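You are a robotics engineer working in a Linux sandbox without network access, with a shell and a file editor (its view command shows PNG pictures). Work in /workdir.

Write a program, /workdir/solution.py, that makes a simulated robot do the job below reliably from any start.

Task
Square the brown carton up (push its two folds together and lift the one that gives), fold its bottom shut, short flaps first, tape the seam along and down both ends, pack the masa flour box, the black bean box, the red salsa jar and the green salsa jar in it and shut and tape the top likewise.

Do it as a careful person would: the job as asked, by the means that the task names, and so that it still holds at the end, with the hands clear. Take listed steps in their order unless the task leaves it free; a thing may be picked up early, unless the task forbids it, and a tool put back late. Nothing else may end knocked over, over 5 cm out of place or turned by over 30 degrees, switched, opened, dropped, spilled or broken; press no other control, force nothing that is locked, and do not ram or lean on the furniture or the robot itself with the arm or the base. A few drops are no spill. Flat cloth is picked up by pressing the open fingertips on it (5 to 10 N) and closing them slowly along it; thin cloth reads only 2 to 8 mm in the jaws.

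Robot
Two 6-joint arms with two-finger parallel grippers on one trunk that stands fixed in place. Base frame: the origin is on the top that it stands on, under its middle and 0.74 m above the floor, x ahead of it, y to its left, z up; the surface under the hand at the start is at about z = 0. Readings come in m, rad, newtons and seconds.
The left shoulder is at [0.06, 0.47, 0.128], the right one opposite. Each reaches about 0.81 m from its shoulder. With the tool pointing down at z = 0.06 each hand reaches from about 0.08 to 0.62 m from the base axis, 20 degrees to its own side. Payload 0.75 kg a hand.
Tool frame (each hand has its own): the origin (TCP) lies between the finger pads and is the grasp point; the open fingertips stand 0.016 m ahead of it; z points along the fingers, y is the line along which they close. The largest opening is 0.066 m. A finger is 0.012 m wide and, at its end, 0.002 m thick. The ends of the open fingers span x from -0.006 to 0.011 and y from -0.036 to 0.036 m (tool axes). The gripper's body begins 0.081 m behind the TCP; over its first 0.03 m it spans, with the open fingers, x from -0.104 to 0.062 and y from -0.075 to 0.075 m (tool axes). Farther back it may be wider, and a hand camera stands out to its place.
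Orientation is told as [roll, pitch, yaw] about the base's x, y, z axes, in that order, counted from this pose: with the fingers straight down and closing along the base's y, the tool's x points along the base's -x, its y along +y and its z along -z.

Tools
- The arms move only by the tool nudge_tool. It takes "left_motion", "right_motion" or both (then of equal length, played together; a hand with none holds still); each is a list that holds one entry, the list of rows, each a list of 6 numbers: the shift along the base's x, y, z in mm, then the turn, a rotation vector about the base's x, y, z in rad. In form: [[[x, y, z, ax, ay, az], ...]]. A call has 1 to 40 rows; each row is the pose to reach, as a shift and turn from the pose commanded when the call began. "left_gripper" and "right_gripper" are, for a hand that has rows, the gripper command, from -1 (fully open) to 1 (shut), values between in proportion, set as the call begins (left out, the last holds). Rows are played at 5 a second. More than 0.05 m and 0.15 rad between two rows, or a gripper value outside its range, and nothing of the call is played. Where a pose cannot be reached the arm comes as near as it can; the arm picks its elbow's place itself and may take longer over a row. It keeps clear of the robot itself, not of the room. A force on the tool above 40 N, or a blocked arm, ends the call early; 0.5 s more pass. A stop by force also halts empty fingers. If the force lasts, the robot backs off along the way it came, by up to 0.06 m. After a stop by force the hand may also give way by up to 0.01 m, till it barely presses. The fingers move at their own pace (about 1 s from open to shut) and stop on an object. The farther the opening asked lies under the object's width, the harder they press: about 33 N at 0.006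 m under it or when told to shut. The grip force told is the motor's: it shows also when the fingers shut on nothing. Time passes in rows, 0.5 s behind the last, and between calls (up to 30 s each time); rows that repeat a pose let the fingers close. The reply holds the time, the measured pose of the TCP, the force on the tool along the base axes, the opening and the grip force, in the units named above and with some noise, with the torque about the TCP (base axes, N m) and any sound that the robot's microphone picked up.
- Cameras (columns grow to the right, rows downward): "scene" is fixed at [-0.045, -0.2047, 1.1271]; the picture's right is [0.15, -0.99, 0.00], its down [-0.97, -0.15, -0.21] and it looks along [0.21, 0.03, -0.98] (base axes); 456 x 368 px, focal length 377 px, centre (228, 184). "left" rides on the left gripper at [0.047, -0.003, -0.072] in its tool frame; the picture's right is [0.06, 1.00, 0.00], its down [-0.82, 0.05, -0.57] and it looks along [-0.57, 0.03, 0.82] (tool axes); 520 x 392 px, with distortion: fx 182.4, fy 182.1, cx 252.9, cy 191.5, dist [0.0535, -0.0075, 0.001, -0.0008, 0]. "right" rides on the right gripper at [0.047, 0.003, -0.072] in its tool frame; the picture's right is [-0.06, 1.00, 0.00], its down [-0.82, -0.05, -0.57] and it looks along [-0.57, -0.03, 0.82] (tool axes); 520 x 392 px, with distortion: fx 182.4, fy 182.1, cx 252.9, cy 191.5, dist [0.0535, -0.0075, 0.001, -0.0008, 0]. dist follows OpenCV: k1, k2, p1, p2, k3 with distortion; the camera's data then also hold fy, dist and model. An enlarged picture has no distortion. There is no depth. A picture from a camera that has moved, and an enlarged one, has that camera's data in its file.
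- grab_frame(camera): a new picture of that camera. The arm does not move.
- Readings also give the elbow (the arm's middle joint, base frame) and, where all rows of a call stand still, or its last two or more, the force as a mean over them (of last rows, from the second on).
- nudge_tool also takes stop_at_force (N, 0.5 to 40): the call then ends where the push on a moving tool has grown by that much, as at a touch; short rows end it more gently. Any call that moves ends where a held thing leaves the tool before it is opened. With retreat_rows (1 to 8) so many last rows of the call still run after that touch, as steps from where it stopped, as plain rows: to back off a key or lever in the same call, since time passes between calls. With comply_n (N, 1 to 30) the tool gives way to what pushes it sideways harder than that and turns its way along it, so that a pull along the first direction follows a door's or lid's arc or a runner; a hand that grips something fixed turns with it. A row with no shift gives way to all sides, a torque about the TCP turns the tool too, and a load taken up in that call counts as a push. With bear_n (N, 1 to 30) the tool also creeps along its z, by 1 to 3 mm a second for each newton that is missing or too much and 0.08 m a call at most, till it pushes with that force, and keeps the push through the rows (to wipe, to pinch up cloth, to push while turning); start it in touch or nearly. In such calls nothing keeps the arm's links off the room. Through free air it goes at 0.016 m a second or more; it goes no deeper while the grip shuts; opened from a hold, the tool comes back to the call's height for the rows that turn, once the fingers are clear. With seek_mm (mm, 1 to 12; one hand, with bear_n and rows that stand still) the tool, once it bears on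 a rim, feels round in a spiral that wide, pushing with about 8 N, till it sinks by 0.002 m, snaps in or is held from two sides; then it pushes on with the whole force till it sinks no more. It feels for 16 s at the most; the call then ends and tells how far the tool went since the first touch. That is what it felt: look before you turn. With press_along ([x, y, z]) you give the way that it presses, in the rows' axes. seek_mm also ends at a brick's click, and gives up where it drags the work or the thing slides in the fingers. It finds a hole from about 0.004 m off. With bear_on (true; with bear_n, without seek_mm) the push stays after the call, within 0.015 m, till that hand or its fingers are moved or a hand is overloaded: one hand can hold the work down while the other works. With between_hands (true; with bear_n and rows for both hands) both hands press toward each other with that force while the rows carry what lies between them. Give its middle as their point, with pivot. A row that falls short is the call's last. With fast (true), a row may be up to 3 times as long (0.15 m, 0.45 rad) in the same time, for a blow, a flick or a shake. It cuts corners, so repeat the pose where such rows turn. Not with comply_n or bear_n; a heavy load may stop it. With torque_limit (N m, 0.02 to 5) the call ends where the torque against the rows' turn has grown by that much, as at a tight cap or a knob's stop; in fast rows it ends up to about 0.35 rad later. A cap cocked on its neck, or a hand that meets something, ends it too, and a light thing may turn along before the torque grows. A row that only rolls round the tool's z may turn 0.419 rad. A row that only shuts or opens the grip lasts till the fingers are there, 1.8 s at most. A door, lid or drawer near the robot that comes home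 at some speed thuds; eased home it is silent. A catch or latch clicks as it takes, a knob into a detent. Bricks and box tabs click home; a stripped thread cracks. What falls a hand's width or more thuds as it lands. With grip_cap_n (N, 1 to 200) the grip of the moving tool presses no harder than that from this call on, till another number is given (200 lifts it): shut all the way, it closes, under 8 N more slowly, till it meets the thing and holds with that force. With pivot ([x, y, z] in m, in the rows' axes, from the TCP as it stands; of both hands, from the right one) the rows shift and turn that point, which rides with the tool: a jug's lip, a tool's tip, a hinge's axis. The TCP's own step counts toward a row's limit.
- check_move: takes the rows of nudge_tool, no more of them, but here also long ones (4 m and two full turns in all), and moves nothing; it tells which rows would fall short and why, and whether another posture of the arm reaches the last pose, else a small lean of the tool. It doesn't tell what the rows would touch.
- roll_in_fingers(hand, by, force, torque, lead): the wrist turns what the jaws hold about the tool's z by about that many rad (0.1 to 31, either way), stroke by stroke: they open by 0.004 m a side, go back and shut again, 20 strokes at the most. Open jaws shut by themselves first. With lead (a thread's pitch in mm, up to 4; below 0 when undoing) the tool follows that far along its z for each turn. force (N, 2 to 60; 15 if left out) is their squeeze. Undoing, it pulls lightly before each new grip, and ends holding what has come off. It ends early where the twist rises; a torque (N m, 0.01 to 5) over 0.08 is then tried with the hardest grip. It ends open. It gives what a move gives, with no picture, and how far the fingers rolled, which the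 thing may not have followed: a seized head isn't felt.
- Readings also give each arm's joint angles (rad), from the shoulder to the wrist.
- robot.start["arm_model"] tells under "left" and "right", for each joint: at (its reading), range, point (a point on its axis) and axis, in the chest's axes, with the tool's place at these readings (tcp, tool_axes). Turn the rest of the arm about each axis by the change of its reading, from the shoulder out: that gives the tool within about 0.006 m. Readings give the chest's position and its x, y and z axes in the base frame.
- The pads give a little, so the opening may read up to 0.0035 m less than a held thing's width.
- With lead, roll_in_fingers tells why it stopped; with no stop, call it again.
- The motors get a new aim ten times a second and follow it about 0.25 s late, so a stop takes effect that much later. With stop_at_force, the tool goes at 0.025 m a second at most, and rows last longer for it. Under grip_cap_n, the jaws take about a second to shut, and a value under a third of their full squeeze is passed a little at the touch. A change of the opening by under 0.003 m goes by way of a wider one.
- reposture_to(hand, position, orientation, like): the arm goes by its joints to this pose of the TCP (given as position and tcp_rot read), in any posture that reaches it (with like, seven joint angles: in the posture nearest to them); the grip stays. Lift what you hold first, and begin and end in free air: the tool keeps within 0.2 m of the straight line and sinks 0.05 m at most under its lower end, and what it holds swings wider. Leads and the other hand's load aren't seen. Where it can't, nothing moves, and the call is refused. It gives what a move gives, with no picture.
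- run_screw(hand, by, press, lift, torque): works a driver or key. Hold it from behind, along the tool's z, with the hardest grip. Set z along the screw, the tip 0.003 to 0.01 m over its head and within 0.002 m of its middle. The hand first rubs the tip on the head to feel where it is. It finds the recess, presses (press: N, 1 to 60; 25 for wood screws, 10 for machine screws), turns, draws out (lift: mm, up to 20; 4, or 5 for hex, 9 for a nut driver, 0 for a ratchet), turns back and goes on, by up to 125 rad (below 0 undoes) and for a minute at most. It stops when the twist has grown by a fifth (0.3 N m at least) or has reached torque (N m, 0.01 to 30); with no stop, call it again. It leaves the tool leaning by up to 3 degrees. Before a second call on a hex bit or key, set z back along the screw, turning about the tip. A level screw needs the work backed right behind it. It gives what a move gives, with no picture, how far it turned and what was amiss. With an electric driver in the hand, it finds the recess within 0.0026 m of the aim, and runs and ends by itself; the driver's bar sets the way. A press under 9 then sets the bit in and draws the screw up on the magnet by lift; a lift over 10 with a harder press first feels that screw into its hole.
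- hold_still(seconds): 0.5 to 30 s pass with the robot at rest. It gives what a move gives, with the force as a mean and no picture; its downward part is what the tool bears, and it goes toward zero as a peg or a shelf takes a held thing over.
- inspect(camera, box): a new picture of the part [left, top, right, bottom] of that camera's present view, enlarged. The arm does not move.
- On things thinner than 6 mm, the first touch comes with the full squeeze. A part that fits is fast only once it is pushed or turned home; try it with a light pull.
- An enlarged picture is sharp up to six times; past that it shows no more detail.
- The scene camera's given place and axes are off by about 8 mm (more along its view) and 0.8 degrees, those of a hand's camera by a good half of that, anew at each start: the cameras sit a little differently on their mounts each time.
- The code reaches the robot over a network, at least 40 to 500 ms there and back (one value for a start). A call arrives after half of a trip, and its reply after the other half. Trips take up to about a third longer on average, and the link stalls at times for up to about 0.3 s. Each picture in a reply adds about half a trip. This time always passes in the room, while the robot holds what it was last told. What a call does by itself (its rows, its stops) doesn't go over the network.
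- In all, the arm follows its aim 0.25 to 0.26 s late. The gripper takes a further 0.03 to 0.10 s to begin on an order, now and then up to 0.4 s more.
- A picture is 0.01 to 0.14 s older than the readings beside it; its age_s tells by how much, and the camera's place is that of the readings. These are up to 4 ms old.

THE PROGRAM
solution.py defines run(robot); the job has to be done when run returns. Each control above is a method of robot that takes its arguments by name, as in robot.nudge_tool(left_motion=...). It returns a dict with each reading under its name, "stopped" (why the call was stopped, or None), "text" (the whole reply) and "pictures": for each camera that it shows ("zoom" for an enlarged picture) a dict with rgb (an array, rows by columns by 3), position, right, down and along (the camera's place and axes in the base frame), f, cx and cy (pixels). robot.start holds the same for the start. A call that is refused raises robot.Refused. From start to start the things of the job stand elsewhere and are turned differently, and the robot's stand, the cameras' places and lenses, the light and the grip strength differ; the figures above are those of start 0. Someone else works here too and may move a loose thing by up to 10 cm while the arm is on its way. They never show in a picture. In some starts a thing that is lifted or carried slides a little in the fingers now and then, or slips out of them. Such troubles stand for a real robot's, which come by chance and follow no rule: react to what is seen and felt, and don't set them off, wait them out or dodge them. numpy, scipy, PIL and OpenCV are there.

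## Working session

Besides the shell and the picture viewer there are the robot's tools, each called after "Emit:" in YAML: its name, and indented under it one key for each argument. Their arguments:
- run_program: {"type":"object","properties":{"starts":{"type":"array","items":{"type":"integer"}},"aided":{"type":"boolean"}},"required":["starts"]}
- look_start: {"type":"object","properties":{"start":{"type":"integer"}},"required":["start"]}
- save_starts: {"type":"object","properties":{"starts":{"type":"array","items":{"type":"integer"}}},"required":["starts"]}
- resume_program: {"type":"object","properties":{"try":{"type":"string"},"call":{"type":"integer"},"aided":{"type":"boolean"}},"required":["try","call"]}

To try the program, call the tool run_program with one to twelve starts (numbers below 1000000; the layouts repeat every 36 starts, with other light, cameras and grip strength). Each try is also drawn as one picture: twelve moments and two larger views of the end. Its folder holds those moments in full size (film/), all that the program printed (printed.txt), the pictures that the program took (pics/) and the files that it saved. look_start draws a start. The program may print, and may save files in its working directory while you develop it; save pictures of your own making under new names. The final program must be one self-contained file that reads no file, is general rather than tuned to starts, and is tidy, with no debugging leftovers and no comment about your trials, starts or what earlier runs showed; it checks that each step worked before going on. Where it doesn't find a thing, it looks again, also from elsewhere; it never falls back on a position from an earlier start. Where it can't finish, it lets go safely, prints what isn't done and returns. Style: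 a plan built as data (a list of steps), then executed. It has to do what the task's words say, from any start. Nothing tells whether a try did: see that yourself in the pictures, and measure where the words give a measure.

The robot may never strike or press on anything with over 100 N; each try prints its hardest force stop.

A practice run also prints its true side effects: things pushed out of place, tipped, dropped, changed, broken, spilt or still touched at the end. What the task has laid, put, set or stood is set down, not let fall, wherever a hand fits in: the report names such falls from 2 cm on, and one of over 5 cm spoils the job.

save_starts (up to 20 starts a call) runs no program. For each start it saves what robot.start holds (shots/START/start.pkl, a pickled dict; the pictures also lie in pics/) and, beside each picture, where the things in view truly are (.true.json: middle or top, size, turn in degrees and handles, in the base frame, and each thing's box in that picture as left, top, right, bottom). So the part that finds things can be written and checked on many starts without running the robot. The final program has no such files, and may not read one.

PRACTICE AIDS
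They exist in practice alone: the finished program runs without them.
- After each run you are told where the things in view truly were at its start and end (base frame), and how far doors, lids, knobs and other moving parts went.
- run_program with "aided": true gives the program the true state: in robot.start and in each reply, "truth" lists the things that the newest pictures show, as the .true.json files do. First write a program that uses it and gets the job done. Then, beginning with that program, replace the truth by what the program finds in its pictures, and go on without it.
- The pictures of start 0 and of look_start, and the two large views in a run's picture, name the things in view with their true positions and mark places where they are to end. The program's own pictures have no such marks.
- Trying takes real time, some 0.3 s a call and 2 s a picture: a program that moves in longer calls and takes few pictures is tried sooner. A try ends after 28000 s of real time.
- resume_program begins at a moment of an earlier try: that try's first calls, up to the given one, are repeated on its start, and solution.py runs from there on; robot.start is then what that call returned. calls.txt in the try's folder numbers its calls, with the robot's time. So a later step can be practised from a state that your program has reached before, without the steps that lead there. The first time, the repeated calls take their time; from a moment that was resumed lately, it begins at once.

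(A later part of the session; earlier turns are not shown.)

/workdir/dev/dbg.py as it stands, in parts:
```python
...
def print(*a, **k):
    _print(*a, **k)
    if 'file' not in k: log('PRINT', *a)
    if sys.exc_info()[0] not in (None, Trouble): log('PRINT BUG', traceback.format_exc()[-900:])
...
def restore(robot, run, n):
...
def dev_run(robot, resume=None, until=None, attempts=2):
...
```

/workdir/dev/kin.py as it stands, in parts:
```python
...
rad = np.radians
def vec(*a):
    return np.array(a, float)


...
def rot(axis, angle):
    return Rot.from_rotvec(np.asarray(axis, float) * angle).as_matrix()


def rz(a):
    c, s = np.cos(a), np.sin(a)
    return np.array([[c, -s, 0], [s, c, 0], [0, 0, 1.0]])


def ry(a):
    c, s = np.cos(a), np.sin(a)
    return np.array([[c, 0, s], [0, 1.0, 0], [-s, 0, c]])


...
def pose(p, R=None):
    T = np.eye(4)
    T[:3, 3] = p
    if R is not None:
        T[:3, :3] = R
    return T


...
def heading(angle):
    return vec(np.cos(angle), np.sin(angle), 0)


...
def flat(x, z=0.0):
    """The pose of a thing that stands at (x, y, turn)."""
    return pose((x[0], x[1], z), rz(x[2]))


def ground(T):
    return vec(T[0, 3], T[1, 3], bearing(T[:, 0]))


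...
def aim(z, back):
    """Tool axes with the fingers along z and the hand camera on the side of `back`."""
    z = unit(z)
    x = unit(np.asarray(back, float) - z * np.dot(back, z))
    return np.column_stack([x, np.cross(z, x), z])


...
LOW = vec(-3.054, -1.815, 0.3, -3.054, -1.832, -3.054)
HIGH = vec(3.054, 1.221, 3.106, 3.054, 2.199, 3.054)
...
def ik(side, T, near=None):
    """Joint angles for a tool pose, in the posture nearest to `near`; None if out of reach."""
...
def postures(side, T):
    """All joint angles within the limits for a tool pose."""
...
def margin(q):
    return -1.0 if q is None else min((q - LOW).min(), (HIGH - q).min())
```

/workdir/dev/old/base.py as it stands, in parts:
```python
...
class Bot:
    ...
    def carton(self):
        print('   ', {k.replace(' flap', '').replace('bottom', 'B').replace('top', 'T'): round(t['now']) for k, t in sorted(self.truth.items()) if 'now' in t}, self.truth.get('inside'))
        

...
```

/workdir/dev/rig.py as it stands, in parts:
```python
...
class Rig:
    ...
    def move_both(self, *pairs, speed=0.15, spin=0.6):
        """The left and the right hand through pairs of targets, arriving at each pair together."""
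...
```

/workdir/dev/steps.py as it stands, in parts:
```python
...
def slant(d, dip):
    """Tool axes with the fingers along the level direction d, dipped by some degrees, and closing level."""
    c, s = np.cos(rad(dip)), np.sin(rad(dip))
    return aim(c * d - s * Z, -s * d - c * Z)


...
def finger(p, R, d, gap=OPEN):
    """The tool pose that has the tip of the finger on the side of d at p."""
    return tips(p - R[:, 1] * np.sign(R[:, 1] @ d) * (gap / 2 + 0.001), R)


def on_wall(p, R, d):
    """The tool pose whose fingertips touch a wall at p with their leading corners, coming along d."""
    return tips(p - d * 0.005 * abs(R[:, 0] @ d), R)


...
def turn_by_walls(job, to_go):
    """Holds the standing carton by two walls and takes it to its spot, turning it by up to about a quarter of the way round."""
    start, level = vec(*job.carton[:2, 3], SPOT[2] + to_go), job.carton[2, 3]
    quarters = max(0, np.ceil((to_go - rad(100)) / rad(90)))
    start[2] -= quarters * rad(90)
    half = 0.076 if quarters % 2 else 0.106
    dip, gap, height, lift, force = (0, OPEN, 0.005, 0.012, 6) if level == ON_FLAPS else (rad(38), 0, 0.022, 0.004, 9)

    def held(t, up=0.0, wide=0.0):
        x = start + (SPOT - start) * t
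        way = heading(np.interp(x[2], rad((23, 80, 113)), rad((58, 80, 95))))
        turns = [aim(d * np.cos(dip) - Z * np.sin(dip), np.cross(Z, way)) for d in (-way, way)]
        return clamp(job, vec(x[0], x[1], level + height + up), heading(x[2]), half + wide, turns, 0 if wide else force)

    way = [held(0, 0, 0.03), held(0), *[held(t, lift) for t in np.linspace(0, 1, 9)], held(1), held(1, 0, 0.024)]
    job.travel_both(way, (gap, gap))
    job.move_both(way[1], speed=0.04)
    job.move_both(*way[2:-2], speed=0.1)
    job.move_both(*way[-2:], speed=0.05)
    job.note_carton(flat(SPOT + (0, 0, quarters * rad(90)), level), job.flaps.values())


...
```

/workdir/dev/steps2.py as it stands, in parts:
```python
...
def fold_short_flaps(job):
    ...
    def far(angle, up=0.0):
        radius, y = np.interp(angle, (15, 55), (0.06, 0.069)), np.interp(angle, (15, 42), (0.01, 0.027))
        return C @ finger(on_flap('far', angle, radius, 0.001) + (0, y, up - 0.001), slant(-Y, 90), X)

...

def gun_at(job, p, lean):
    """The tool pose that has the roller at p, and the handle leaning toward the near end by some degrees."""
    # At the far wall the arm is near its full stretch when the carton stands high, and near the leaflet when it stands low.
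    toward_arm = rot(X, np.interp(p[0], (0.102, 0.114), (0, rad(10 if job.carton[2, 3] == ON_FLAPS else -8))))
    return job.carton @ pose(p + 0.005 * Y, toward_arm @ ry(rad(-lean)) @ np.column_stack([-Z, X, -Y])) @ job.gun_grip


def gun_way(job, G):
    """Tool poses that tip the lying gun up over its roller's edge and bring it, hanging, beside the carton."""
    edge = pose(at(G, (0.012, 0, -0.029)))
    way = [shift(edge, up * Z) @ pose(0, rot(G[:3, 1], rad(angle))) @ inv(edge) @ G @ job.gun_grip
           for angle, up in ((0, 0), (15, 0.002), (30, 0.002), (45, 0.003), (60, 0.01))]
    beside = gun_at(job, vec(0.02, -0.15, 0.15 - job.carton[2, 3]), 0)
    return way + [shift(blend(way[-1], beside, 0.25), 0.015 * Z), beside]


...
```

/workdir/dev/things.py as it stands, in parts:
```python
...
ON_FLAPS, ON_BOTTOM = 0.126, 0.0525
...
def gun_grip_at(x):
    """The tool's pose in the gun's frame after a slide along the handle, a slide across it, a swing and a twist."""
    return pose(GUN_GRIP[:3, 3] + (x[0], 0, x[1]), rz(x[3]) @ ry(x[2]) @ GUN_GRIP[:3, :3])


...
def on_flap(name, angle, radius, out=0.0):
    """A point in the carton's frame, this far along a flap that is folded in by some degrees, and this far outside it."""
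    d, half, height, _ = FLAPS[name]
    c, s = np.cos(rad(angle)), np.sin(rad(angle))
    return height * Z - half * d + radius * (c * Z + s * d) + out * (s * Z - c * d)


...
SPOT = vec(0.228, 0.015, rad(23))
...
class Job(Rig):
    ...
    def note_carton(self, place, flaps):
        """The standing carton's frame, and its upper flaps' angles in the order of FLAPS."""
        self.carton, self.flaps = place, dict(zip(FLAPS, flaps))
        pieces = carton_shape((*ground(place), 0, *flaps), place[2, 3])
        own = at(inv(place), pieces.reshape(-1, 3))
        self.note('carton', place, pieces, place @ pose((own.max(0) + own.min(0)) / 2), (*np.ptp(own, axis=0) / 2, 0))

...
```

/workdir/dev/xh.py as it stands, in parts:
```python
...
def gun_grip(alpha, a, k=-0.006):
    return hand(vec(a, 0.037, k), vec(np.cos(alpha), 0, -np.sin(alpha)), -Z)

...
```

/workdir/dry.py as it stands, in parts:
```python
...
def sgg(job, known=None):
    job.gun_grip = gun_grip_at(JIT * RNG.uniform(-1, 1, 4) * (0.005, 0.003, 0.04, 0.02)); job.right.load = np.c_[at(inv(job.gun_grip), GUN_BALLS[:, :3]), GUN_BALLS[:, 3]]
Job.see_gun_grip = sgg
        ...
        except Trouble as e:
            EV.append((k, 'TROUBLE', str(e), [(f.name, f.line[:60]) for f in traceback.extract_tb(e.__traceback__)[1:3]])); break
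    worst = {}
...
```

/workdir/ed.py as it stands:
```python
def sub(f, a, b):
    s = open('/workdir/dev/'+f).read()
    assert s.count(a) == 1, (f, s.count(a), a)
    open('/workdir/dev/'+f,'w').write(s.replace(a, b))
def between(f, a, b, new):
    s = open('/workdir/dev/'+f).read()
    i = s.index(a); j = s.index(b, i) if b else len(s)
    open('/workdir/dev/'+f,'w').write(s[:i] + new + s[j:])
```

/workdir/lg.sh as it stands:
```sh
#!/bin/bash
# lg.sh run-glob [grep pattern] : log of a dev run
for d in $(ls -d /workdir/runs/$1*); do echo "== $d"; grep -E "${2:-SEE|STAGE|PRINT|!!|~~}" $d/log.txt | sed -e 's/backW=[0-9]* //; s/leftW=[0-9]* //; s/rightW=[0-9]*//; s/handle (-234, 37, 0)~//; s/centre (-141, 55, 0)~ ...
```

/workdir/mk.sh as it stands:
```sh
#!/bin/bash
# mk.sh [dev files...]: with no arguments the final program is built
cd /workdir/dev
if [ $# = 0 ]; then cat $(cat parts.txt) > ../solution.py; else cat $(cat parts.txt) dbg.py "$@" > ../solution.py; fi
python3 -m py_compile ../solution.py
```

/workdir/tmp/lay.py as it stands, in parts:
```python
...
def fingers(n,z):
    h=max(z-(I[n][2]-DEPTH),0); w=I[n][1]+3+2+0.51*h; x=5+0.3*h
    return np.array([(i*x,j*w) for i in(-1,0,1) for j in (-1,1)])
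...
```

```bash
cd /workdir && ./lg.sh 078 'STAGE|PRINT|see_carton|see_gun_grip|dab|turn_by' 150 | sed -e 's/cpu [0-9.]* //; s/TRUE \[-2.*//; s/F \[[^]]*\]//; s/err \[[^]]*\]//g; s/lay\/dab\/move R//' | cut -c1-125 | head -62
```

```text
== /workdir/runs/078_start17
[217 0s] STAGE 7 tape the bottom squeeze 0.2
[224 416s] SEE see_gun_grip None [0.93] grip [-173.4,37.0,-5.6] alpha 90.0 twist 0.0 
[227 423s] SEE see_gun_grip None [0.97] grip [-173.6,37.0,-4.9] alpha 81.7 twist -0.6 
[229 426s] SEE see_gun_grip None [0.98] grip [-174.4,37.0,-4.4] alpha 81.9 twist -0.6 
[231 430s]  [0.329,0.075,0.376]   gap 21.9 !! ['heard: rip']
[232 432s]  [0.322,0.069,0.374]   gap 21.9 !! ['heard: rip']
[233 434s]  [0.312,0.066,0.373]   gap 21.9 !! ['heard: rip']
[234 436s]  [0.303,0.06,0.371]   gap 21.9 !! ['heard: rip']
[235 437s]  [0.292,0.055,0.37]   gap 21.9 !! ['heard: rip']
[238 441s] SEE see_gun_grip None [0.94] grip [-173.6,37.0,-4.8] alpha 82.3 twist -0.7 
[239 443s]  [0.269,0.045,0.372]   gap 22.0 !! ['heard: rip']
[240 446s]  [0.241,0.031,0.373]   gap 21.9 !! ['heard: rip']
[241 448s]  [0.211,0.017,0.376]   gap 21.9 !! ['heard: rip']
[242 450s]  [0.18,0.002,0.376]   gap 21.9 !! ['heard: rip']
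[243 452s]  [0.149,-0.012,0.372]   gap 21.9 !! ['heard: rip']
[244 454s]  [0.119,-0.027,0.371]   gap 21.9 !! ['heard: rip']
[245 457s]  [0.088,-0.041,0.368]   gap 21.9 !! ['heard: rip']
[250 467s] SEE see_gun_grip None [0.9] grip [-173.8,37.0,-4.4] alpha 84.4 twist -0.5 
[252 474s]  [-0.049,-0.11,0.186]   gap 21.9 !! ['heard: rip']
[253 476s]  [-0.048,-0.108,0.175]   gap 21.9 !! ['heard: rip']
[254 478s]  [-0.048,-0.108,0.167]   gap 22.0 !! ['heard: rip']
[255 478s] SEE see_gun_grip None [0.98] grip [-176.0,37.0,-4.2] alpha 87.5 twist 0.3 
[257 485s] SEE see_gun_grip None [0.96] grip [-170.2,37.0,-5.1] alpha 88.5 twist 0.9 
[263 494s] SEE see_carton None [0.97] [231.1,16.1] 24.0 flaps [90,90,93,93] TRUE [227.5,16.0,127.0,23.8] backB=90 backT=2 fro
[263 494s] STAGE 8 put the tape gun back squeeze 21.2
[265 497s] SEE see_gun_grip None [0.94] grip [-172.9,37.0,-4.5] alpha 85.4 twist -0.5 
[271 508s] STAGE 9 bring an end without tape to the front squeeze 0.0
[276 514s] SEE see_carton None [0.97] [229.4,15.1] -156.1 flaps [91,90,93,93] TRUE [227.5,16.0,127.0,23.8] backB=90 backT=2 f
[277 519s] turn_by_walls/travel_both/travel R [0.345,-0.135,0.348]   gap 65.8
[279 524s] turn_by_walls/travel_both/travel R [0.276,-0.1,0.131]   gap 65.8
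[280 529s] turn_by_walls/travel_both/travel L [0.188,0.131,0.13]   gap 65.7
[281 530s] bring_to_spot/turn_by_walls/move_both L [0.202,0.106,0.131]   gap 65.6 R [0.268,-0.074,0.131] err [14.9
[282 533s] bring_to_spot/turn_by_walls/move_both L [0.314,0.061,0.142]   gap 65.8 R [0.15,-0.033,0.142] err [-14.4,
[283 535s] bring_to_spot/turn_by_walls/move_both L [0.335,0.068,0.131]   gap 65.8 R [0.129,-0.042,0.131] err [1.8,-
[290 549s] SEE see_carton None [0.98] [230.0,11.9] 118.0 flaps [92,90,93,93] TRUE [228.5,12.0,127.0,-61.8] backB=90 frontB=90
[291 554s] turn_by_walls/travel_both/travel R [0.356,-0.146,0.356]   gap 65.8
[293 558s] turn_by_walls/travel_both/travel R [0.298,-0.126,0.131]   gap 65.8
[294 564s] turn_by_walls/travel_both/travel L [0.168,0.151,0.13]   gap 65.8
[295 566s] bring_to_spot/turn_by_walls/move_both L [0.182,0.126,0.132]   gap 64.9 R [0.289,-0.102,0.13] err [16.0,
[296 570s] bring_to_spot/turn_by_walls/move_both L [0.343,0.072,0.142]   gap 66.0 R [0.123,-0.044,0.143] err [-14.1
[297 572s] bring_to_spot/turn_by_walls/move_both L [0.361,0.079,0.13]   gap 66.0 R [0.101,-0.054,0.131] err [1.5,
[304 586s] SEE see_carton None [0.97] [230.7,11.3] 27.3 flaps [92,90,93,93] TRUE [228.0,12.5,127.0,27.0] backB=90 frontB=90 l
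[304 586s] STAGE 10 tape the other end of the bottom squeeze 0.0
[309 590s] SEE see_carton None [0.97] [230.5,11.5] 27.3 flaps [93,91,93,93] TRUE [228.0,12.5,127.0,27.0] backB=90 frontB=90 l
[310 600s] turn_by_walls/travel_both/travel R [0.101,-0.069,0.131]   gap 65.8
[311 606s] turn_by_walls/travel_both/travel L [0.364,0.087,0.131]   gap 66.0
[312 608s] bring_to_spot/turn_by_walls/move_both L [0.338,0.073,0.132]   gap 66.0 R [0.123,-0.054,0.131] err [-18.
[313 611s] bring_to_spot/turn_by_walls/move_both L [0.343,0.072,0.143]   gap 66.0 R [0.122,-0.044,0.141] err [-15.1,
[314 613s] bring_to_spot/turn_by_walls/move_both L [0.362,0.079,0.131]   gap 66.0 R [0.1,-0.054,0.131] err [0.7,-0
[320 629s] SEE see_carton None [0.97] [228.5,14.2] 23.0 flaps [93,91,93,93] TRUE [226.5,15.5,127.0,22.8] backB=90 frontB=90 l
[329 646s] SEE see_gun_grip None [0.93] grip [-173.9,37.0,-4.9] alpha 90.0 twist 0.0 
[332 653s] SEE see_gun_grip None [0.96] grip [-177.0,37.0,-3.5] alpha 79.7 twist -0.3 
[334 660s] overlap/dab/move R [0.118,-0.023,0.375]   gap 22.0 !! ['heard: rip']
[335 662s] overlap/dab/move R [0.086,-0.036,0.371]   gap 22.0 !! ['heard: rip']
[336 662s] SEE see_gun_grip None [0.93] grip [-177.2,37.0,-3.3] alpha 80.4 twist -0.2 
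[336 662s] PRINT Could not tape the other end of the bottom: the right arm cannot reach [-0.03 -0.086 0.277].
[339 668s] SEE see_gun_grip None [0.94] grip [-176.4,37.0,-4.4] alpha 82.6 twist -0.3 
[359 698s] SEE see_carton None [0.97] [229.2,12.8] 23.4 flaps [90,90,93,93] TRUE [227.5,12.5,127.0,22.8] backB=90 frontB=90 f
[368 716s] SEE see_gun_grip None [0.92] grip [-174.0,37.0,-4.9] alpha 90.0 twist 0.0 
[371 723s] SEE see_gun_grip None [0.95] grip [-174.4,37.0,-3.9] alpha 81.7 twist -0.3 
[373 729s] overlap/dab/move R [0.119,-0.026,0.372]   gap 22.2 !! ['heard: rip']
```

```bash
cd /workdir && cat > tmp/a1.py <<'EOF'
import sys; sys.path.insert(0, '/workdir')
from off import *
job, _ = restore(None, '078_start17', 304)
for level in (ON_FLAPS, ON_BOTTOM):
  for swing in (0, -0.17, 0.1):
    job.gun_grip = gun_grip_at(vec(0, 0, swing, 0)); H = job.gun_grip
    job.carton = flat(SPOT, level); q = None
    print(level, 'alpha %.0f' % np.degrees(np.arctan2(-H[2, 2], H[0, 2])))
    for x, z, lean in ((-0.1, 0.075, 35), (-0.127, 0.073, 60), (-0.128, 0.06, 78), (-0.128, 0.045, 95), (-0.12, 0.005, 90), (-0.145, 0.003, 30)):
        T = gun_at(job, vec(x, 0, z), lean); q = ik('right', T, q) if q is not None else postures('right', T)[0]
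        print('   ', lean, np.round(q, 2), 'margin %.2f' % margin(q))
print(LOW, HIGH)
EOF
python3 tmp/a1.py | awk 'NR<=21 || NR>=29 && NR<=35 || NR==43'
```

```text
0.126 alpha 90
    35 [ 1.23 -0.31  2.1  -1.33 -0.77 -2.51] margin 0.55
    60 [ 1.56 -0.44  2.37 -0.89 -0.55 -3.37] margin -0.32
    78 [ 1.7  -0.36  2.54 -0.45 -0.66 -4.14] margin -1.08
    95 [ 1.77 -0.15  2.65 -0.25 -0.95 -4.65] margin -1.60
    90 [ 1.72 -0.03  2.66 -0.29 -1.08 -4.57] margin -1.52
    30 [ 1.32 -0.3   2.33 -1.04 -0.77 -2.78] margin 0.27
0.126 alpha 80
    35 [ 1.3  -0.36  2.05  1.5   0.57  0.94] margin 1.05
    60 [ 1.7  -0.48  2.35  2.57  0.24 -0.51] margin 0.48
    78 [ 1.87 -0.39  2.53  3.27  0.54 -1.47] margin -0.21
    95 [ 1.95 -0.14  2.66  3.32  0.97 -1.76] margin -0.26
    90 [ 1.89 -0.04  2.67  3.25  1.07 -1.62] margin -0.19
    30 [ 1.39 -0.37  2.28  1.89  0.52  0.6 ] margin 0.83
0.126 alpha 96
    35 [ 1.2  -0.27  2.12 -1.22 -0.9  -2.62] margin 0.43
    60 [ 1.48 -0.39  2.37 -0.96 -0.72 -3.34] margin -0.29
    78 [ 1.61 -0.32  2.52 -0.68 -0.78 -3.97] margin -0.92
    95 [ 1.68 -0.14  2.63 -0.49 -0.97 -4.51] margin -1.46
    90 [ 1.63 -0.02  2.64 -0.5  -1.11 -4.47] margin -1.42
    30 [ 1.29 -0.24  2.34 -0.97 -0.93 -2.87] margin 0.18
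0.0525 alpha 80
    35 [ 1.3  -0.3   2.25 -1.25 -0.61 -2.67] margin 0.39
    60 [ 1.7  -0.35  2.52 -0.26 -0.52 -3.98] margin -0.93
    78 [ 1.87 -0.14  2.65  0.08 -0.9  -4.56] margin -1.50
    95 [ 1.95  0.22  2.69  0.15 -1.35 -4.83] margin -1.78
    90 [ 1.89  0.33  2.68  0.09 -1.44 -4.72] margin -1.67
    30 [ 1.39 -0.23  2.44 -0.87 -0.67 -3.01] margin 0.05
[-3.054 -1.815  0.3   -3.054 -1.832 -3.054] [3.054 1.221 3.106 3.054 2.199 3.054]
```

```bash
cd /workdir && cat > tmp/a1.py <<'EOF'
import sys; sys.path.insert(0, '/workdir')
from off import *
for dyaw in (-0.07, 0, 0.07):
  for y in (0.02, 0.027):
    C = flat(SPOT + (0, 0, dyaw), ON_FLAPS)
    T = C @ finger(on_flap('far', 90, 0.069, 0.001) + (0, y, -0.015), slant(-Y, 90), X)
    print(dyaw, y, np.round(ik('left', T), 2), '%.2f' % margin(ik('left', T)))
for dip in (30, 34, 38):
  for hb0 in (58, 50):
    q = None; out = []
    for b in (113, 90, 68, 45, 23, 19):
        u = heading(rad(b)); way = heading(rad(np.interp(b, (23, 80, 113), (hb0, 80, 95))))
        R = aim(way * np.cos(rad(dip)) - Z * np.sin(rad(dip)), np.cross(Z, way))
        T = on_wall(vec(*SPOT[:2], 0.0745) - 0.106 * u, R, u); q = ik('right', T, q); out.append(np.round(q[3:], 2).tolist())
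    print(dip, hb0, out)
EOF
python3 tmp/a1.py
```

```text
-0.07 0.02 [-1.21  0.39  1.21 -0.    1.55  0.03] 0.65
-0.07 0.027 [-1.21  0.36  1.25 -0.    1.53  0.03] 0.67
0 0.02 [-1.21  0.39  1.21  0.    1.55 -0.05] 0.65
0 0.027 [-1.22  0.36  1.25  0.    1.53 -0.05] 0.67
0.07 0.02 [-1.22  0.39  1.21  0.    1.55 -0.12] 0.65
0.07 0.027 [-1.22  0.36  1.25  0.    1.53 -0.12] 0.67
30 58 [[-1.47, -0.78, 2.4], [-1.02, -0.59, 2.19], [-0.27, -0.45, 1.75], [0.63, -0.49, 1.17], [1.17, -0.62, 0.85], [1.19, -0.62, 0.83]]
30 50 [[-1.47, -0.78, 2.4], [-1.02, -0.59, 2.19], [-0.16, -0.45, 1.68], [0.87, -0.54, 1.03], [1.4, -0.73, 0.76], [1.42, -0.73, 0.74]]
34 58 [[1.55, 0.72, -0.61], [1.97, 0.5, -0.79], [2.79, 0.32, -1.31], [3.92, 0.37, -2.13], [4.47, 0.54, -2.46], [4.49, 0.54, -2.48]]
34 50 [[1.55, 0.72, -0.61], [1.97, 0.5, -0.79], [2.93, 0.31, -1.41], [4.17, 0.44, -2.28], [4.67, 0.67, -2.53], [4.69, 0.67, -2.54]]
38 58 [[1.41, 0.68, -0.46], [1.76, 0.43, -0.57], [2.62, 0.2, -1.13], [4.17, 0.28, -2.39], [4.66, 0.48, -2.67], [4.68, 0.49, -2.69]]
38 50 [[1.41, 0.68, -0.46], [1.76, 0.43, -0.57], [2.81, 0.19, -1.29], [4.4, 0.36, -2.53], [4.82, 0.62, -2.69], [4.84, 0.63, -2.71]]
```

```bash
cd /workdir && python3 - <<'EOF'
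from ed import *
sub('steps.py', "(rad(38), 0, 0.022, 0.004, 9)", "(rad(30), 0, 0.03, 0.004, 9)")
sub('steps.py', "        x = start + (SPOT - start) * t\n", "        x = start + (SPOT - start) * t * (1, 1, 1.045)\n")
between('steps2.py', 'def gun_at(', '\n\ndef gun_way', '''def gun_at(job, p, lean):
    """The tool pose that has the roller at p, and the handle leaning toward the near end by some degrees."""
    # At the far wall the arm is near its full stretch when the carton stands high, and near the leaflet when it stands low.
    roll = np.interp(p[0], (0.102, 0.114), (0, rad(10 if job.carton[2, 3] == ON_FLAPS else -8)))
    # At the near wall the wrist is near the end of its travel, the more so when the gun has swung between the fingers.
    yaw = np.interp(lean, (35, 60), (0, np.clip(job.gun_grip[0, 2] + 0.09, 0, 0.26)))
    R = rz(yaw) @ rot(X, roll) @ ry(rad(-lean)) @ np.column_stack([-Z, X, -Y])
    return job.carton @ pose(p + (-0.02 * yaw, 0.005, 0), R) @ job.gun_grip
''')
s = open('dry.py').read()
s = s.replace("(0.005, 0.003, 0.04, 0.02));", "(0.005, 0.003, 0.04, 0.02) - (0, 0, float(os.environ.get('SWING', 0)), 0));")
s = s.replace("EV.append((k, 'TROUBLE', str(e),", "EV.append((k, 'TROUBLE', str(e), np.round(ground(job.carton), 3).tolist() if job.carton is not None else '',")
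open('dry.py', 'w').write(s)
EOF
SWING=0.15 JIT=1 python3 dry.py 0 1 2 3 4 5 17 2>&1 | cut -c1-300
```

```text
0 calls 451 time 1230 21:turn_by_walls/move:r:JUMP=0.49
1 calls 451 time 1232 21:turn_by_walls/move:r:JUMP=0.47
2 calls 458 time 1253 13:spread/move:r:pole=-1 21:turn_by_walls/move:r:JUMP=0.46
3 calls 458 time 1250 12:travel_both/trav:r:handle=2 12:turn_over/move:r:handle=-4 13:spread/move:r:pole=-3 21:turn_by_walls/move:r:JUMP=0.48
4 calls 141 time 372  (6, 'TROUBLE', 'the left arm cannot reach [0.224 0.029 0.176]', [0.231, 0.006, 0.401], [('fold_short_flaps', 'job.travel_both(way)'), ('travel_both', 'self.travel(arm, *[pair[i] for pair in pairs], gap=gaps[i])')])
5 calls 127 time 337  (6, 'TROUBLE', 'the left arm cannot reach [0.228 0.027 0.176]', [0.236, 0.005, 0.423], [('fold_short_flaps', 'job.travel_both(way)'), ('travel_both', 'self.travel(arm, *[pair[i] for pair in pairs], gap=gaps[i])')])
17 calls 458 time 1249 4:stand_up/move:r:handle=-1 5:crease_short_flaps/move:r:JUMP=0.48 21:turn_by_walls/move:r:JUMP=0.49
[0, 60, 71, 171, 258, 288, 316, 423, 510, 523, 601, 664, 677, 713, 773, 801, 840, 880, 927, 999, 1085, 1098, 1167, 1229, 1242]
```

```bash
cd /workdir && python3 - <<'EOF'
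from ed import *
sub('steps2.py', "+ (0, y, up - 0.001), slant(-Y, 90), X)", "+ (0, y, up - 0.001), slant(-Y, np.interp(angle, (15, 70), (76, 90))), X)")
sub('steps.py', "    job.move_both(*way[2:-2], speed=0.1)\n    job.move_both(*way[-2:], speed=0.05)\n    job.note_carton(flat(SPOT", "    job.move_both(*way[2:-2], speed=0.06, spin=0.25)\n    job.move_both(*way[-2:], speed=0.05)\n    job.note_carton(flat(SPOT")
EOF
cat > dev/go.py <<'EOF'


def run(robot):
    dev_run(robot, attempts=3)
EOF
./mk.sh go.py; (SEED=1 SWING=0.15 JIT=1 python3 dry.py 0 1 2 3 4 5 6 7 8 2>&1 | cut -c1-300) & (SEED=2 SQUEEZE=33 JIT=1 python3 dry.py 9 10 11 12 13 14 15 16 17 > tmp/o2 2>&1); wait; cut -c1-300 tmp/o2; nproc
```

```text
0 calls 454 time 1241 
1 calls 447 time 1235 13:spread/move:r:pole=-1
2 calls 462 time 1265 13:spread/move:r:pole=-3
3 calls 458 time 1259 9:travel_both/trav:r:handle=3
4 calls 458 time 1254 
5 calls 451 time 1236 13:spread/move:r:pole=0
6 calls 477 time 1292 13:spread/move:r:pole=-2
7 calls 469 time 1275 3:square_up/move:l:masa flour box=-1
8 calls 454 time 1250 
[0, 59, 71, 172, 239, 270, 298, 409, 496, 510, 591, 653, 667, 702, 762, 790, 829, 872, 917, 989, 1075, 1089, 1168, 1230, 1244]
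9 calls 359 time 953 12:travel_both/trav:r:handle=0 12:turn_over/move:r:handle=-16 13:spread/move:r:pole=1
10 calls 381 time 1006 13:spread/move:r:pole=0
11 calls 373 time 994 13:spread/move:r:pole=1
12 calls 351 time 934 4:stand_up/move:r:handle=2
13 calls 359 time 961 13:spread/move:r:pole=0
14 calls 370 time 982 
15 calls 370 time 984 4:stand_up/move:r:handle=4 5:crease_short_flaps/move:r:JUMP=0.48
16 calls 370 time 979 
17 calls 365 time 971 3:square_up/move:l:masa flour box=3 4:stand_up/move:r:handle=-1
[0, 60, 71, 171, 245, 277, 304, 415, 512, 525, 532, 564, 626, 654, 693, 733, 779, 850, 946, 960, 966]
2
```

Emit:
run_program:
  starts: [6,9,12,17]
  aided: true

```text
start 6: the program ran to its end; ended at 1930 s after 903 calls; force stops 0; side effects: none; picture: runs/079_start6/film.png
truly, at the start (base frame, m): masa flour box middle [0.25, -0.184, 0.038], turned -104.0 degrees; brown carton inside top [0.002, -0.263, 0.079], turned -95.0 degrees; black bean box middle [0.305, -0.28, 0.033], turned -4.0 degrees; red salsa jar middle [0.148, 0.073, 0.036], turned 179.0 degrees; green salsa jar middle [0.015, -0.109, 0.036], turned -179.0 degrees; carton leaflet middle [0.479, -0.291, 0.133], turned -89.0 degrees; brown carton left top flap middle [0.134, -0.245, 0.008], turned to 0.0 degrees (shut 90.0, open 0.0); brown carton front top flap middle [0.135, -0.275, 0.002], turned to 0.0 degrees (shut 90.0, open 0.0); red tape gun middle [0.278, -0.497, 0.029], turned -81.0 degrees; brown carton back top flap middle [0.121, -0.425, 0.011], turned to 0.0 degrees (shut 90.0, open 0.0); brown carton left wall middle [0.049, -0.237, 0.008], turned to 2.0 degrees (shut 90.0, open 0.0); brown carton back wall middle [0.033, -0.417, 0.011], turned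 to 178.0 degrees (shut 90.0, open 0.0)
truly, at the end (base frame, m): red tape gun middle [0.278, -0.506, 0.029], turned -82.0 degrees; carton leaflet middle [0.479, -0.291, 0.133], turned -89.0 degrees; brown carton front top flap middle [0.213, 0.056, 0.103], turned to 90.1 degrees (shut 90.0, open 0.0); brown carton back top flap middle [0.244, -0.015, 0.103], turned to 90.3 degrees (shut 90.0, open 0.0); brown carton left top flap middle [0.166, -0.007, 0.099], turned to 90.0 degrees (shut 90.0, open 0.0); brown carton back wall middle [0.26, -0.05, 0.052], turned to 90.3 degrees (shut 90.0, open 0.0); brown carton left wall middle [0.131, -0.022, 0.052], turned to 89.7 degrees (shut 90.0, open 0.0)
truly, parts that move: brown carton left top flap turns from 90 (shut) to 0 (open) degrees: 0 at the start, -42 to 104.4 on the way, 90 at the end; brown carton front top flap turns from 90 (shut) to 0 (open) degrees: 0 at the start, -84.3 to 91 on the way, 90.1 at the end; brown carton back top flap turns from 90 (shut) to 0 (open) degrees: 0 at the start, -81.4 to 90.3 on the way, 90.3 at the end; brown carton left wall turns from 90 (shut) to 0 (open) degrees: 2 at the start, 2 to 135 on the way, 89.7 at the end; brown carton back wall turns from 90 (shut) to 0 (open) degrees: 178 at the start, 45 to 178 on the way, 90.3 at the end; brown carton back bottom flap turns from 90 (shut) to 0 (open) degrees: 0 at the start, -0.5 to 90.5 on the way, 90 at the end; brown carton front bottom flap turns from 90 (shut) to 0 (open) degrees: 0 at the start, -2.2 to 90.3 on the way, 90 at the end; brown carton left bottom flap turns from 90 (shut) to 0 (open) degrees: 0 at the start, 0 to 98.3 on the way, 89.7 at the end
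Could not clear the table: the black bean box is not between the fingers.
Could not tape the bottom: the tape does not stick.
Could not tape the top: the right arm cannot reach [0.351 0.133 0.281].
ok 903 1929.7

start 9: the program ran to its end; ended at 786 s after 376 calls; force stops 0; side effects: none; picture: runs/079_start9/film.png
truly, at the start (base frame, m): brown carton middle [0.085, -0.29, 0.002], turned -105.0 degrees; masa flour box middle [0.312, -0.094, 0.038], turned 106.0 degrees; brown carton inside top [0.042, -0.279, 0.079], turned -105.0 degrees; black bean box middle [0.226, -0.063, 0.033], turned 106.0 degrees; red salsa jar middle [0.272, 0.205, 0.036], turned -78.0 degrees; green salsa jar middle [0.127, 0.03, 0.036], turned -82.0 degrees; red tape gun middle [0.293, -0.318, 0.029], turned -87.0 degrees; brown carton back top flap middle [0.133, -0.458, 0.011], turned to 0.0 degrees (shut 90.0, open 0.0); carton leaflet middle [0.525, -0.193, 0.133], turned -99.0 degrees; brown carton front top flap middle [0.171, -0.313, 0.002], turned to 0.0 degrees (shut 90.0, open 0.0); brown carton left top flap middle [0.175, -0.283, 0.008], turned to 0.0 degrees (shut 90.0, open 0.0); brown carton back wall middle [0.047, -0.435, 0.011], turned to 178.0 degrees (shut 90.0, open 0.0)
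truly, at the end (base frame, m): brown carton middle [0.238, 0.109, 0.127], turned -157.0 degrees; black bean box middle [0.425, 0.353, 0.033], turned 162.0 degrees; red salsa jar middle [0.403, 0.644, 0.036], turned -2.0 degrees; red tape gun middle [0.304, -0.316, 0.029], turned -97.0 degrees; brown carton front bottom flap middle [0.25, 0.081, 0.201], turned to 51.9 degrees (shut 90.0, open 0.0); brown carton left bottom flap middle [0.332, 0.065, 0.175], turned to 87.1 degrees (shut 90.0, open 0.0); brown carton front top flap middle [0.238, 0.108, 0.038], turned to 0.7 degrees (shut 90.0, open 0.0); brown carton right bottom flap middle [0.205, 0.011, 0.175], turned to 87.1 degrees (shut 90.0, open 0.0); brown carton back bottom flap middle [0.287, -0.005, 0.201], turned to 51.9 degrees (shut 90.0, open 0.0); brown carton right wall middle [0.17, -0.004, 0.127], turned to 89.9 degrees (shut 90.0, open 0.0); carton leaflet middle [0.525, -0.193, 0.133], turned -99.0 degrees; brown carton back wall middle [0.299, -0.032, 0.127], turned to 90.1 degrees (shut 90.0, open 0.0); brown carton right top flap middle [0.17, -0.004, 0.042], turned to 0.0 degrees (shut 90.0, open 0.0); brown carton back top flap middle [0.298, -0.032, 0.038], turned to 1.1 degrees (shut 90.0, open 0.0)
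truly, parts that move: brown carton back top flap turns from 90 (shut) to 0 (open) degrees: 0 at the start, -0.1 to 2.8 on the way, 1.1 at the end; brown carton front top flap turns from 90 (shut) to 0 (open) degrees: 0 at the start, -0.6 to 2.1 on the way, 0.7 at the end; brown carton left top flap turns from 90 (shut) to 0 (open) degrees: 0 at the start, 0 to 0.2 on the way, 0.1 at the end; brown carton back wall turns from 90 (shut) to 0 (open) degrees: 178 at the start, 45 to 178 on the way, 90.1 at the end; brown carton left wall turns from 90 (shut) to 0 (open) degrees: 2 at the start, 2 to 135 on the way, 89.9 at the end; brown carton back bottom flap turns from 90 (shut) to 0 (open) degrees: 0 at the start, -0.4 to 90.5 on the way, 51.9 at the end; brown carton front bottom flap turns from 90 (shut) to 0 (open) degrees: 0 at the start, -2.6 to 90.3 on the way, 51.9 at the end; brown carton left bottom flap turns from 90 (shut) to 0 (open) degrees: 0 at the start, 0 to 98.8 on the way, 87.1 at the end
Could not tape the bottom: the tape gun is not where it was.
Could not tape the bottom: the tape gun is not where it was.
Could not tape the bottom: the tape gun is not where it was.
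While backing off: the left arm cannot reach [ 0.175 -0.021  0.264].
Not done: tape the bottom 376

start 12: the program ran to its end; ended at 1028 s after 577 calls; force stops 0; side effects: kit carton right top is still touched; kit carton left top is still touched; picture: runs/079_start12/film.png
truly, at the start (base frame, m): masa flour box middle [0.329, 0.057, 0.038], turned -37.0 degrees; brown carton inside top [0.04, -0.238, 0.079], turned -96.0 degrees; black bean box middle [0.274, -0.071, 0.033], turned -43.0 degrees; red salsa jar middle [0.225, 0.136, 0.036], turned -159.0 degrees; green salsa jar middle [0.134, -0.01, 0.036], turned 113.0 degrees; red tape gun middle [0.286, -0.384, 0.029], turned -83.0 degrees; carton leaflet middle [0.502, -0.249, 0.133], turned -96.0 degrees; brown carton back top flap middle [0.156, -0.402, 0.011], turned to 0.0 degrees (shut 90.0, open 0.0); brown carton front top flap middle [0.173, -0.253, 0.002], turned to 0.0 degrees (shut 90.0, open 0.0); brown carton back wall middle [0.068, -0.392, 0.011], turned to 178.0 degrees (shut 90.0, open 0.0); brown carton left top flap middle [0.172, -0.222, 0.008], turned to 0.0 degrees (shut 90.0, open 0.0); brown carton left wall middle [0.088, -0.213, 0.008], turned to 2.0 degrees (shut 90.0, open 0.0)
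truly, at the end (base frame, m): brown carton middle [0.2, 0.088, 0.052], turned 21.0 degrees; masa flour box middle [0.196, -0.016, 0.045], turned 21.0 degrees; black bean box middle [0.291, 0.023, 0.04], turned 22.0 degrees; red salsa jar middle [0.181, 0.04, 0.043], turned -164.0 degrees; green salsa jar middle [0.262, 0.069, 0.043], turned 121.0 degrees; brown carton left top flap middle [0.166, -0.005, 0.098], turned to 92.1 degrees (shut 90.0, open 0.0); brown carton right top flap middle [0.296, 0.041, 0.092], turned to 100.3 degrees (shut 90.0, open 0.0); brown carton left wall middle [0.131, -0.021, 0.052], turned to 87.4 degrees (shut 90.0, open 0.0); brown carton front top flap middle [0.192, 0.111, 0.132], turned to -39.9 degrees (shut 90.0, open 0.0); brown carton front bottom flap middle [0.214, 0.053, 0.002], turned to 90.0 degrees (shut 90.0, open 0.0); brown carton back wall middle [0.261, -0.053, 0.052], turned to 92.6 degrees (shut 90.0, open 0.0); brown carton right wall middle [0.331, 0.056, 0.052], turned to 87.4 degrees (shut 90.0, open 0.0); brown carton right bottom flap middle [0.296, 0.041, 0.005], turned to 89.7 degrees (shut 90.0, open 0.0); brown carton back bottom flap middle [0.248, -0.017, 0.002], turned to 90.0 degrees (shut 90.0, open 0.0); brown carton back top flap middle [0.27, -0.076, 0.132], turned to -41.5 degrees (shut 90.0, open 0.0); brown carton left bottom flap middle [0.166, -0.005, 0.005], turned to 89.7 degrees (shut 90.0, open 0.0)
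truly, parts that move: brown carton back top flap turns from 90 (shut) to 0 (open) degrees: 0 at the start, -85.1 to 4.2 on the way, -41.5 at the end; brown carton front top flap turns from 90 (shut) to 0 (open) degrees: 0 at the start, -82.3 to 4.1 on the way, -39.9 at the end; brown carton back wall turns from 90 (shut) to 0 (open) degrees: 178 at the start, 54 to 178 on the way, 92.6 at the end; brown carton left top flap turns from 90 (shut) to 0 (open) degrees: 0 at the start, -37.9 to 101.8 on the way, 92.1 at the end; brown carton left wall turns from 90 (shut) to 0 (open) degrees: 2 at the start, 2 to 126 on the way, 87.4 at the end; brown carton back bottom flap turns from 90 (shut) to 0 (open) degrees: 0 at the start, -1.5 to 90.6 on the way, 90 at the end; brown carton front bottom flap turns from 90 (shut) to 0 (open) degrees: 0 at the start, -5.4 to 90.3 on the way, 90 at the end; brown carton left bottom flap turns from 90 (shut) to 0 (open) degrees: 0 at the start, 0 to 108.9 on the way, 89.7 at the end
Could not square the carton up: a move ended early (out of reach).
Could not shut the top: a move ended early (out of reach).
While backing off: reposture_to was refused (it found no way there; nothing moved).
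While backing off: reposture_to was refused (it found no way there; nothing moved).
While backing off: reposture_to was refused (it found no way there; nothing moved).
While backing off: reposture_to was refused (it found no way there; nothing moved).
While backing off: reposture_to was refused (it found no way there; nothing moved).
Could not shut the top: reposture_to was refused (it found no way there; nothing moved).
While backing off: reposture_to was refused (it found no way there; nothing moved).
While backing off: reposture_to was refused (it found no way there; nothing moved).
While backing off: reposture_to was refused (it found no way there; nothing moved).
While backing off: reposture_to was refused (it found no way there; nothing moved).
While backing off: reposture_to was refused (it found no way there; nothing moved).
Could not shut the top: reposture_to was refused (it found no way there; nothing moved).
While backing off: reposture_to was refused (it found no way there; nothing moved).
While backing off: reposture_to was refused (it found no way there; nothing moved).
While backing off: reposture_to was refused (it found no way there; nothing moved).
While backing off: reposture_to was refused (it found no way there; nothing moved).
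While backing off: reposture_to was refused (it found no way there; nothing moved).
Not done: shut the top 577

start 17: the program ran to its end; ended at 1259 s after 649 calls; force stops 1, the hardest at 40 N; side effects: none; picture: runs/079_start17/film.png
truly, at the start (base frame, m): masa flour box middle [0.302, -0.113, 0.038], turned 38.0 degrees; brown carton inside top [0.002, -0.195, 0.079], turned -90.0 degrees; black bean box middle [0.257, 0.129, 0.033], turned 61.0 degrees; red salsa jar middle [0.136, -0.005, 0.036], turned 74.0 degrees; green salsa jar middle [0.171, 0.116, 0.036], turned -176.0 degrees; red tape gun middle [0.265, -0.393, 0.029], turned -86.0 degrees; carton leaflet middle [0.481, -0.25, 0.133], turned -90.0 degrees; brown carton back top flap middle [0.136, -0.345, 0.011], turned to 0.0 degrees (shut 90.0, open 0.0)
truly, at the end (base frame, m): brown carton middle [0.202, 0.085, 0.052], turned 24.0 degrees; red tape gun middle [0.265, -0.395, 0.029], turned -86.0 degrees; brown carton front top flap middle [0.218, 0.05, 0.103], turned to 90.1 degrees (shut 90.0, open 0.0); carton leaflet middle [0.481, -0.25, 0.133], turned -90.0 degrees; brown carton back top flap middle [0.245, -0.022, 0.103], turned to 90.3 degrees (shut 90.0, open 0.0); brown carton back wall middle [0.26, -0.057, 0.052], turned to 88.2 degrees (shut 90.0, open 0.0); brown carton left top flap middle [0.169, -0.015, 0.099], turned to 90.0 degrees (shut 90.0, open 0.0); brown carton left wall middle [0.134, -0.029, 0.052], turned to 91.8 degrees (shut 90.0, open 0.0)
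truly, parts that move: brown carton back top flap turns from 90 (shut) to 0 (open) degrees: 0 at the start, -80.8 to 90.3 on the way, 90.3 at the end; brown carton back wall turns from 90 (shut) to 0 (open) degrees: 178 at the start, 45 to 178 on the way, 88.2 at the end; brown carton front top flap turns from 90 (shut) to 0 (open) degrees: 0 at the start, -83 to 90.6 on the way, 90.1 at the end; brown carton left top flap turns from 90 (shut) to 0 (open) degrees: 0 at the start, -40.5 to 104.3 on the way, 90 at the end; brown carton back bottom flap turns from 90 (shut) to 0 (open) degrees: 0 at the start, 0 to 90.5 on the way, 90 at the end; brown carton left wall turns from 90 (shut) to 0 (open) degrees: 2 at the start, 2 to 135 on the way, 91.8 at the end; brown carton front bottom flap turns from 90 (shut) to 0 (open) degrees: 0 at the start, -1.7 to 90.3 on the way, 90 at the end; brown carton left bottom flap turns from 90 (shut) to 0 (open) degrees: 0 at the start, 0 to 98.2 on the way, 89.7 at the end
Could not square the carton up: a move ended early (stopped in row 16 (right hand): the force on the tool passed its limit at 40 N (the readings are from after the stop); the commanded pose is now the measured one).
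ok 649 1258.7
```

```bash
cd /workdir; for s in 6 9 12 17; do grep -m1 "STAGE 8\|STAGE 7" runs/079_start$s/log.txt; grep -h "STAGE 8 " runs/079_start$s/log.txt; done; ./lg.sh 079_start9 'see_gun|find_gun|PRINT' 130 | sed -e 's/cpu [0-9.]* //' | head -12;  ./lg.sh 079_start12 'PRINT C|!! .*reach' 330 | head -6; ./lg.sh 079_start17 '!! .*stop' 260
```

```text
[293 628s] STAGE 7 tape the bottom cpu 43 squeeze 0.0
[449 924s] STAGE 8 put the tape gun back cpu 55 squeeze 32.9
[228 499s] STAGE 7 tape the bottom cpu 35 squeeze 0.0
[346 621s] STAGE 7 tape the bottom cpu 47 squeeze 0.0
[402 729s] STAGE 8 put the tape gun back cpu 51 squeeze 32.9
[248 464s] STAGE 7 tape the bottom cpu 37 squeeze 0.1
[298 556s] STAGE 8 put the tape gun back cpu 40 squeeze 21.9
== /workdir/runs/079_start9
[49 98s] SEE find_gun True [0.93,0.79] [0.246,-0.463,-1.518] err at grip [1.6,0.1,0.0] 0.0
[231 507s] SEE see_gun False [0.76,0.62] [0.246,-0.463,-1.518] err at grip [8.5,-15.9,0.0] 10.0
[236 518s] SEE find_gun True [0.9,0.75] [0.234,-0.452,-1.674] err at grip [1.8,-0.9,0.0] 1.1
[239 522s] SEE see_gun False [0.7,0.6] [0.234,-0.452,-1.674] err at grip [1.8,-0.9,0.0] 1.1
[244 534s] SEE find_gun True [0.9,0.77] [0.235,-0.452,-1.668] err at grip [2.0,-1.3,0.0] 1.5
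[247 538s] SEE see_gun False [0.69,0.6] [0.235,-0.452,-1.668] err at grip [2.0,-1.3,0.0] 1.5
[252 549s] SEE find_gun True [0.9,0.75] [0.236,-0.453,-1.665] err at grip [2.7,-0.9,0.0] 1.6
[255 554s] SEE see_gun False [0.7,0.6] [0.236,-0.453,-1.665] err at grip [2.7,-0.9,0.0] 1.6
[260 565s] SEE find_gun True [0.9,0.75] [0.234,-0.452,-1.676] err at grip [1.9,-0.4,0.0] 1.0
[260 565s] PRINT Could not tape the bottom: the tape gun is not where it was.
[284 608s] SEE see_gun False [0.71,0.65] [0.234,-0.452,-1.676] err at grip [1.9,-0.4,0.0] 1.0
== /workdir/runs/079_start12
[150 251s] square_up/move L [0.22,0.333,0.03] err [0.5,-29.7,-4.3] F [1.4,-2.7,-3.7] gap 12.7 !! ["left hand out of reach,approached as far as the arm can: row 4 (row 4: the arm would meet the robot's body; short by 0.005 m and 0.0 rad)"]
[150 251s] PRINT Could not square the carton up: a move ended early (out of reach).
[530 970s] turn_by_walls/travel_both/travel R [0.09,-0.089,0.425] err [-10.2,-49.9,333.6] F [-0.2,0.7,5.0] gap 0.1 !! ['right hand out of reach,approached as far as the arm can: row 12 (row 12: joint 2 at its end (1 is at the shoulder); short by 0.011 m and 0.017 rad)']
[550 1025s] fold_short_flaps/move R [0.143,-0.054,0.125] err [21.8,7.8,-66.9] F [0.4,-0.4,-4.0] gap 66.0 !! ['right hand out of reach,approached as far as the arm can: row 2 (row 2: the arm would meet the other arm; short by 0.014 m and 0.0 rad)']
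[550 1025s] PRINT Could not shut the top: a move ended early (out of reach).
== /workdir/runs/079_start17
[146 241s] square_up/move R [0.211,-0.097,0.113] err [-1.7,-138.0,-32.7] F [1.1,3.1,1.5] gap 66.0 !! ['stopped in row 16 (right hand): the force on the tool passed its limit at 40 N (the readings are from after the stop); the commanded pose is now the measured
```

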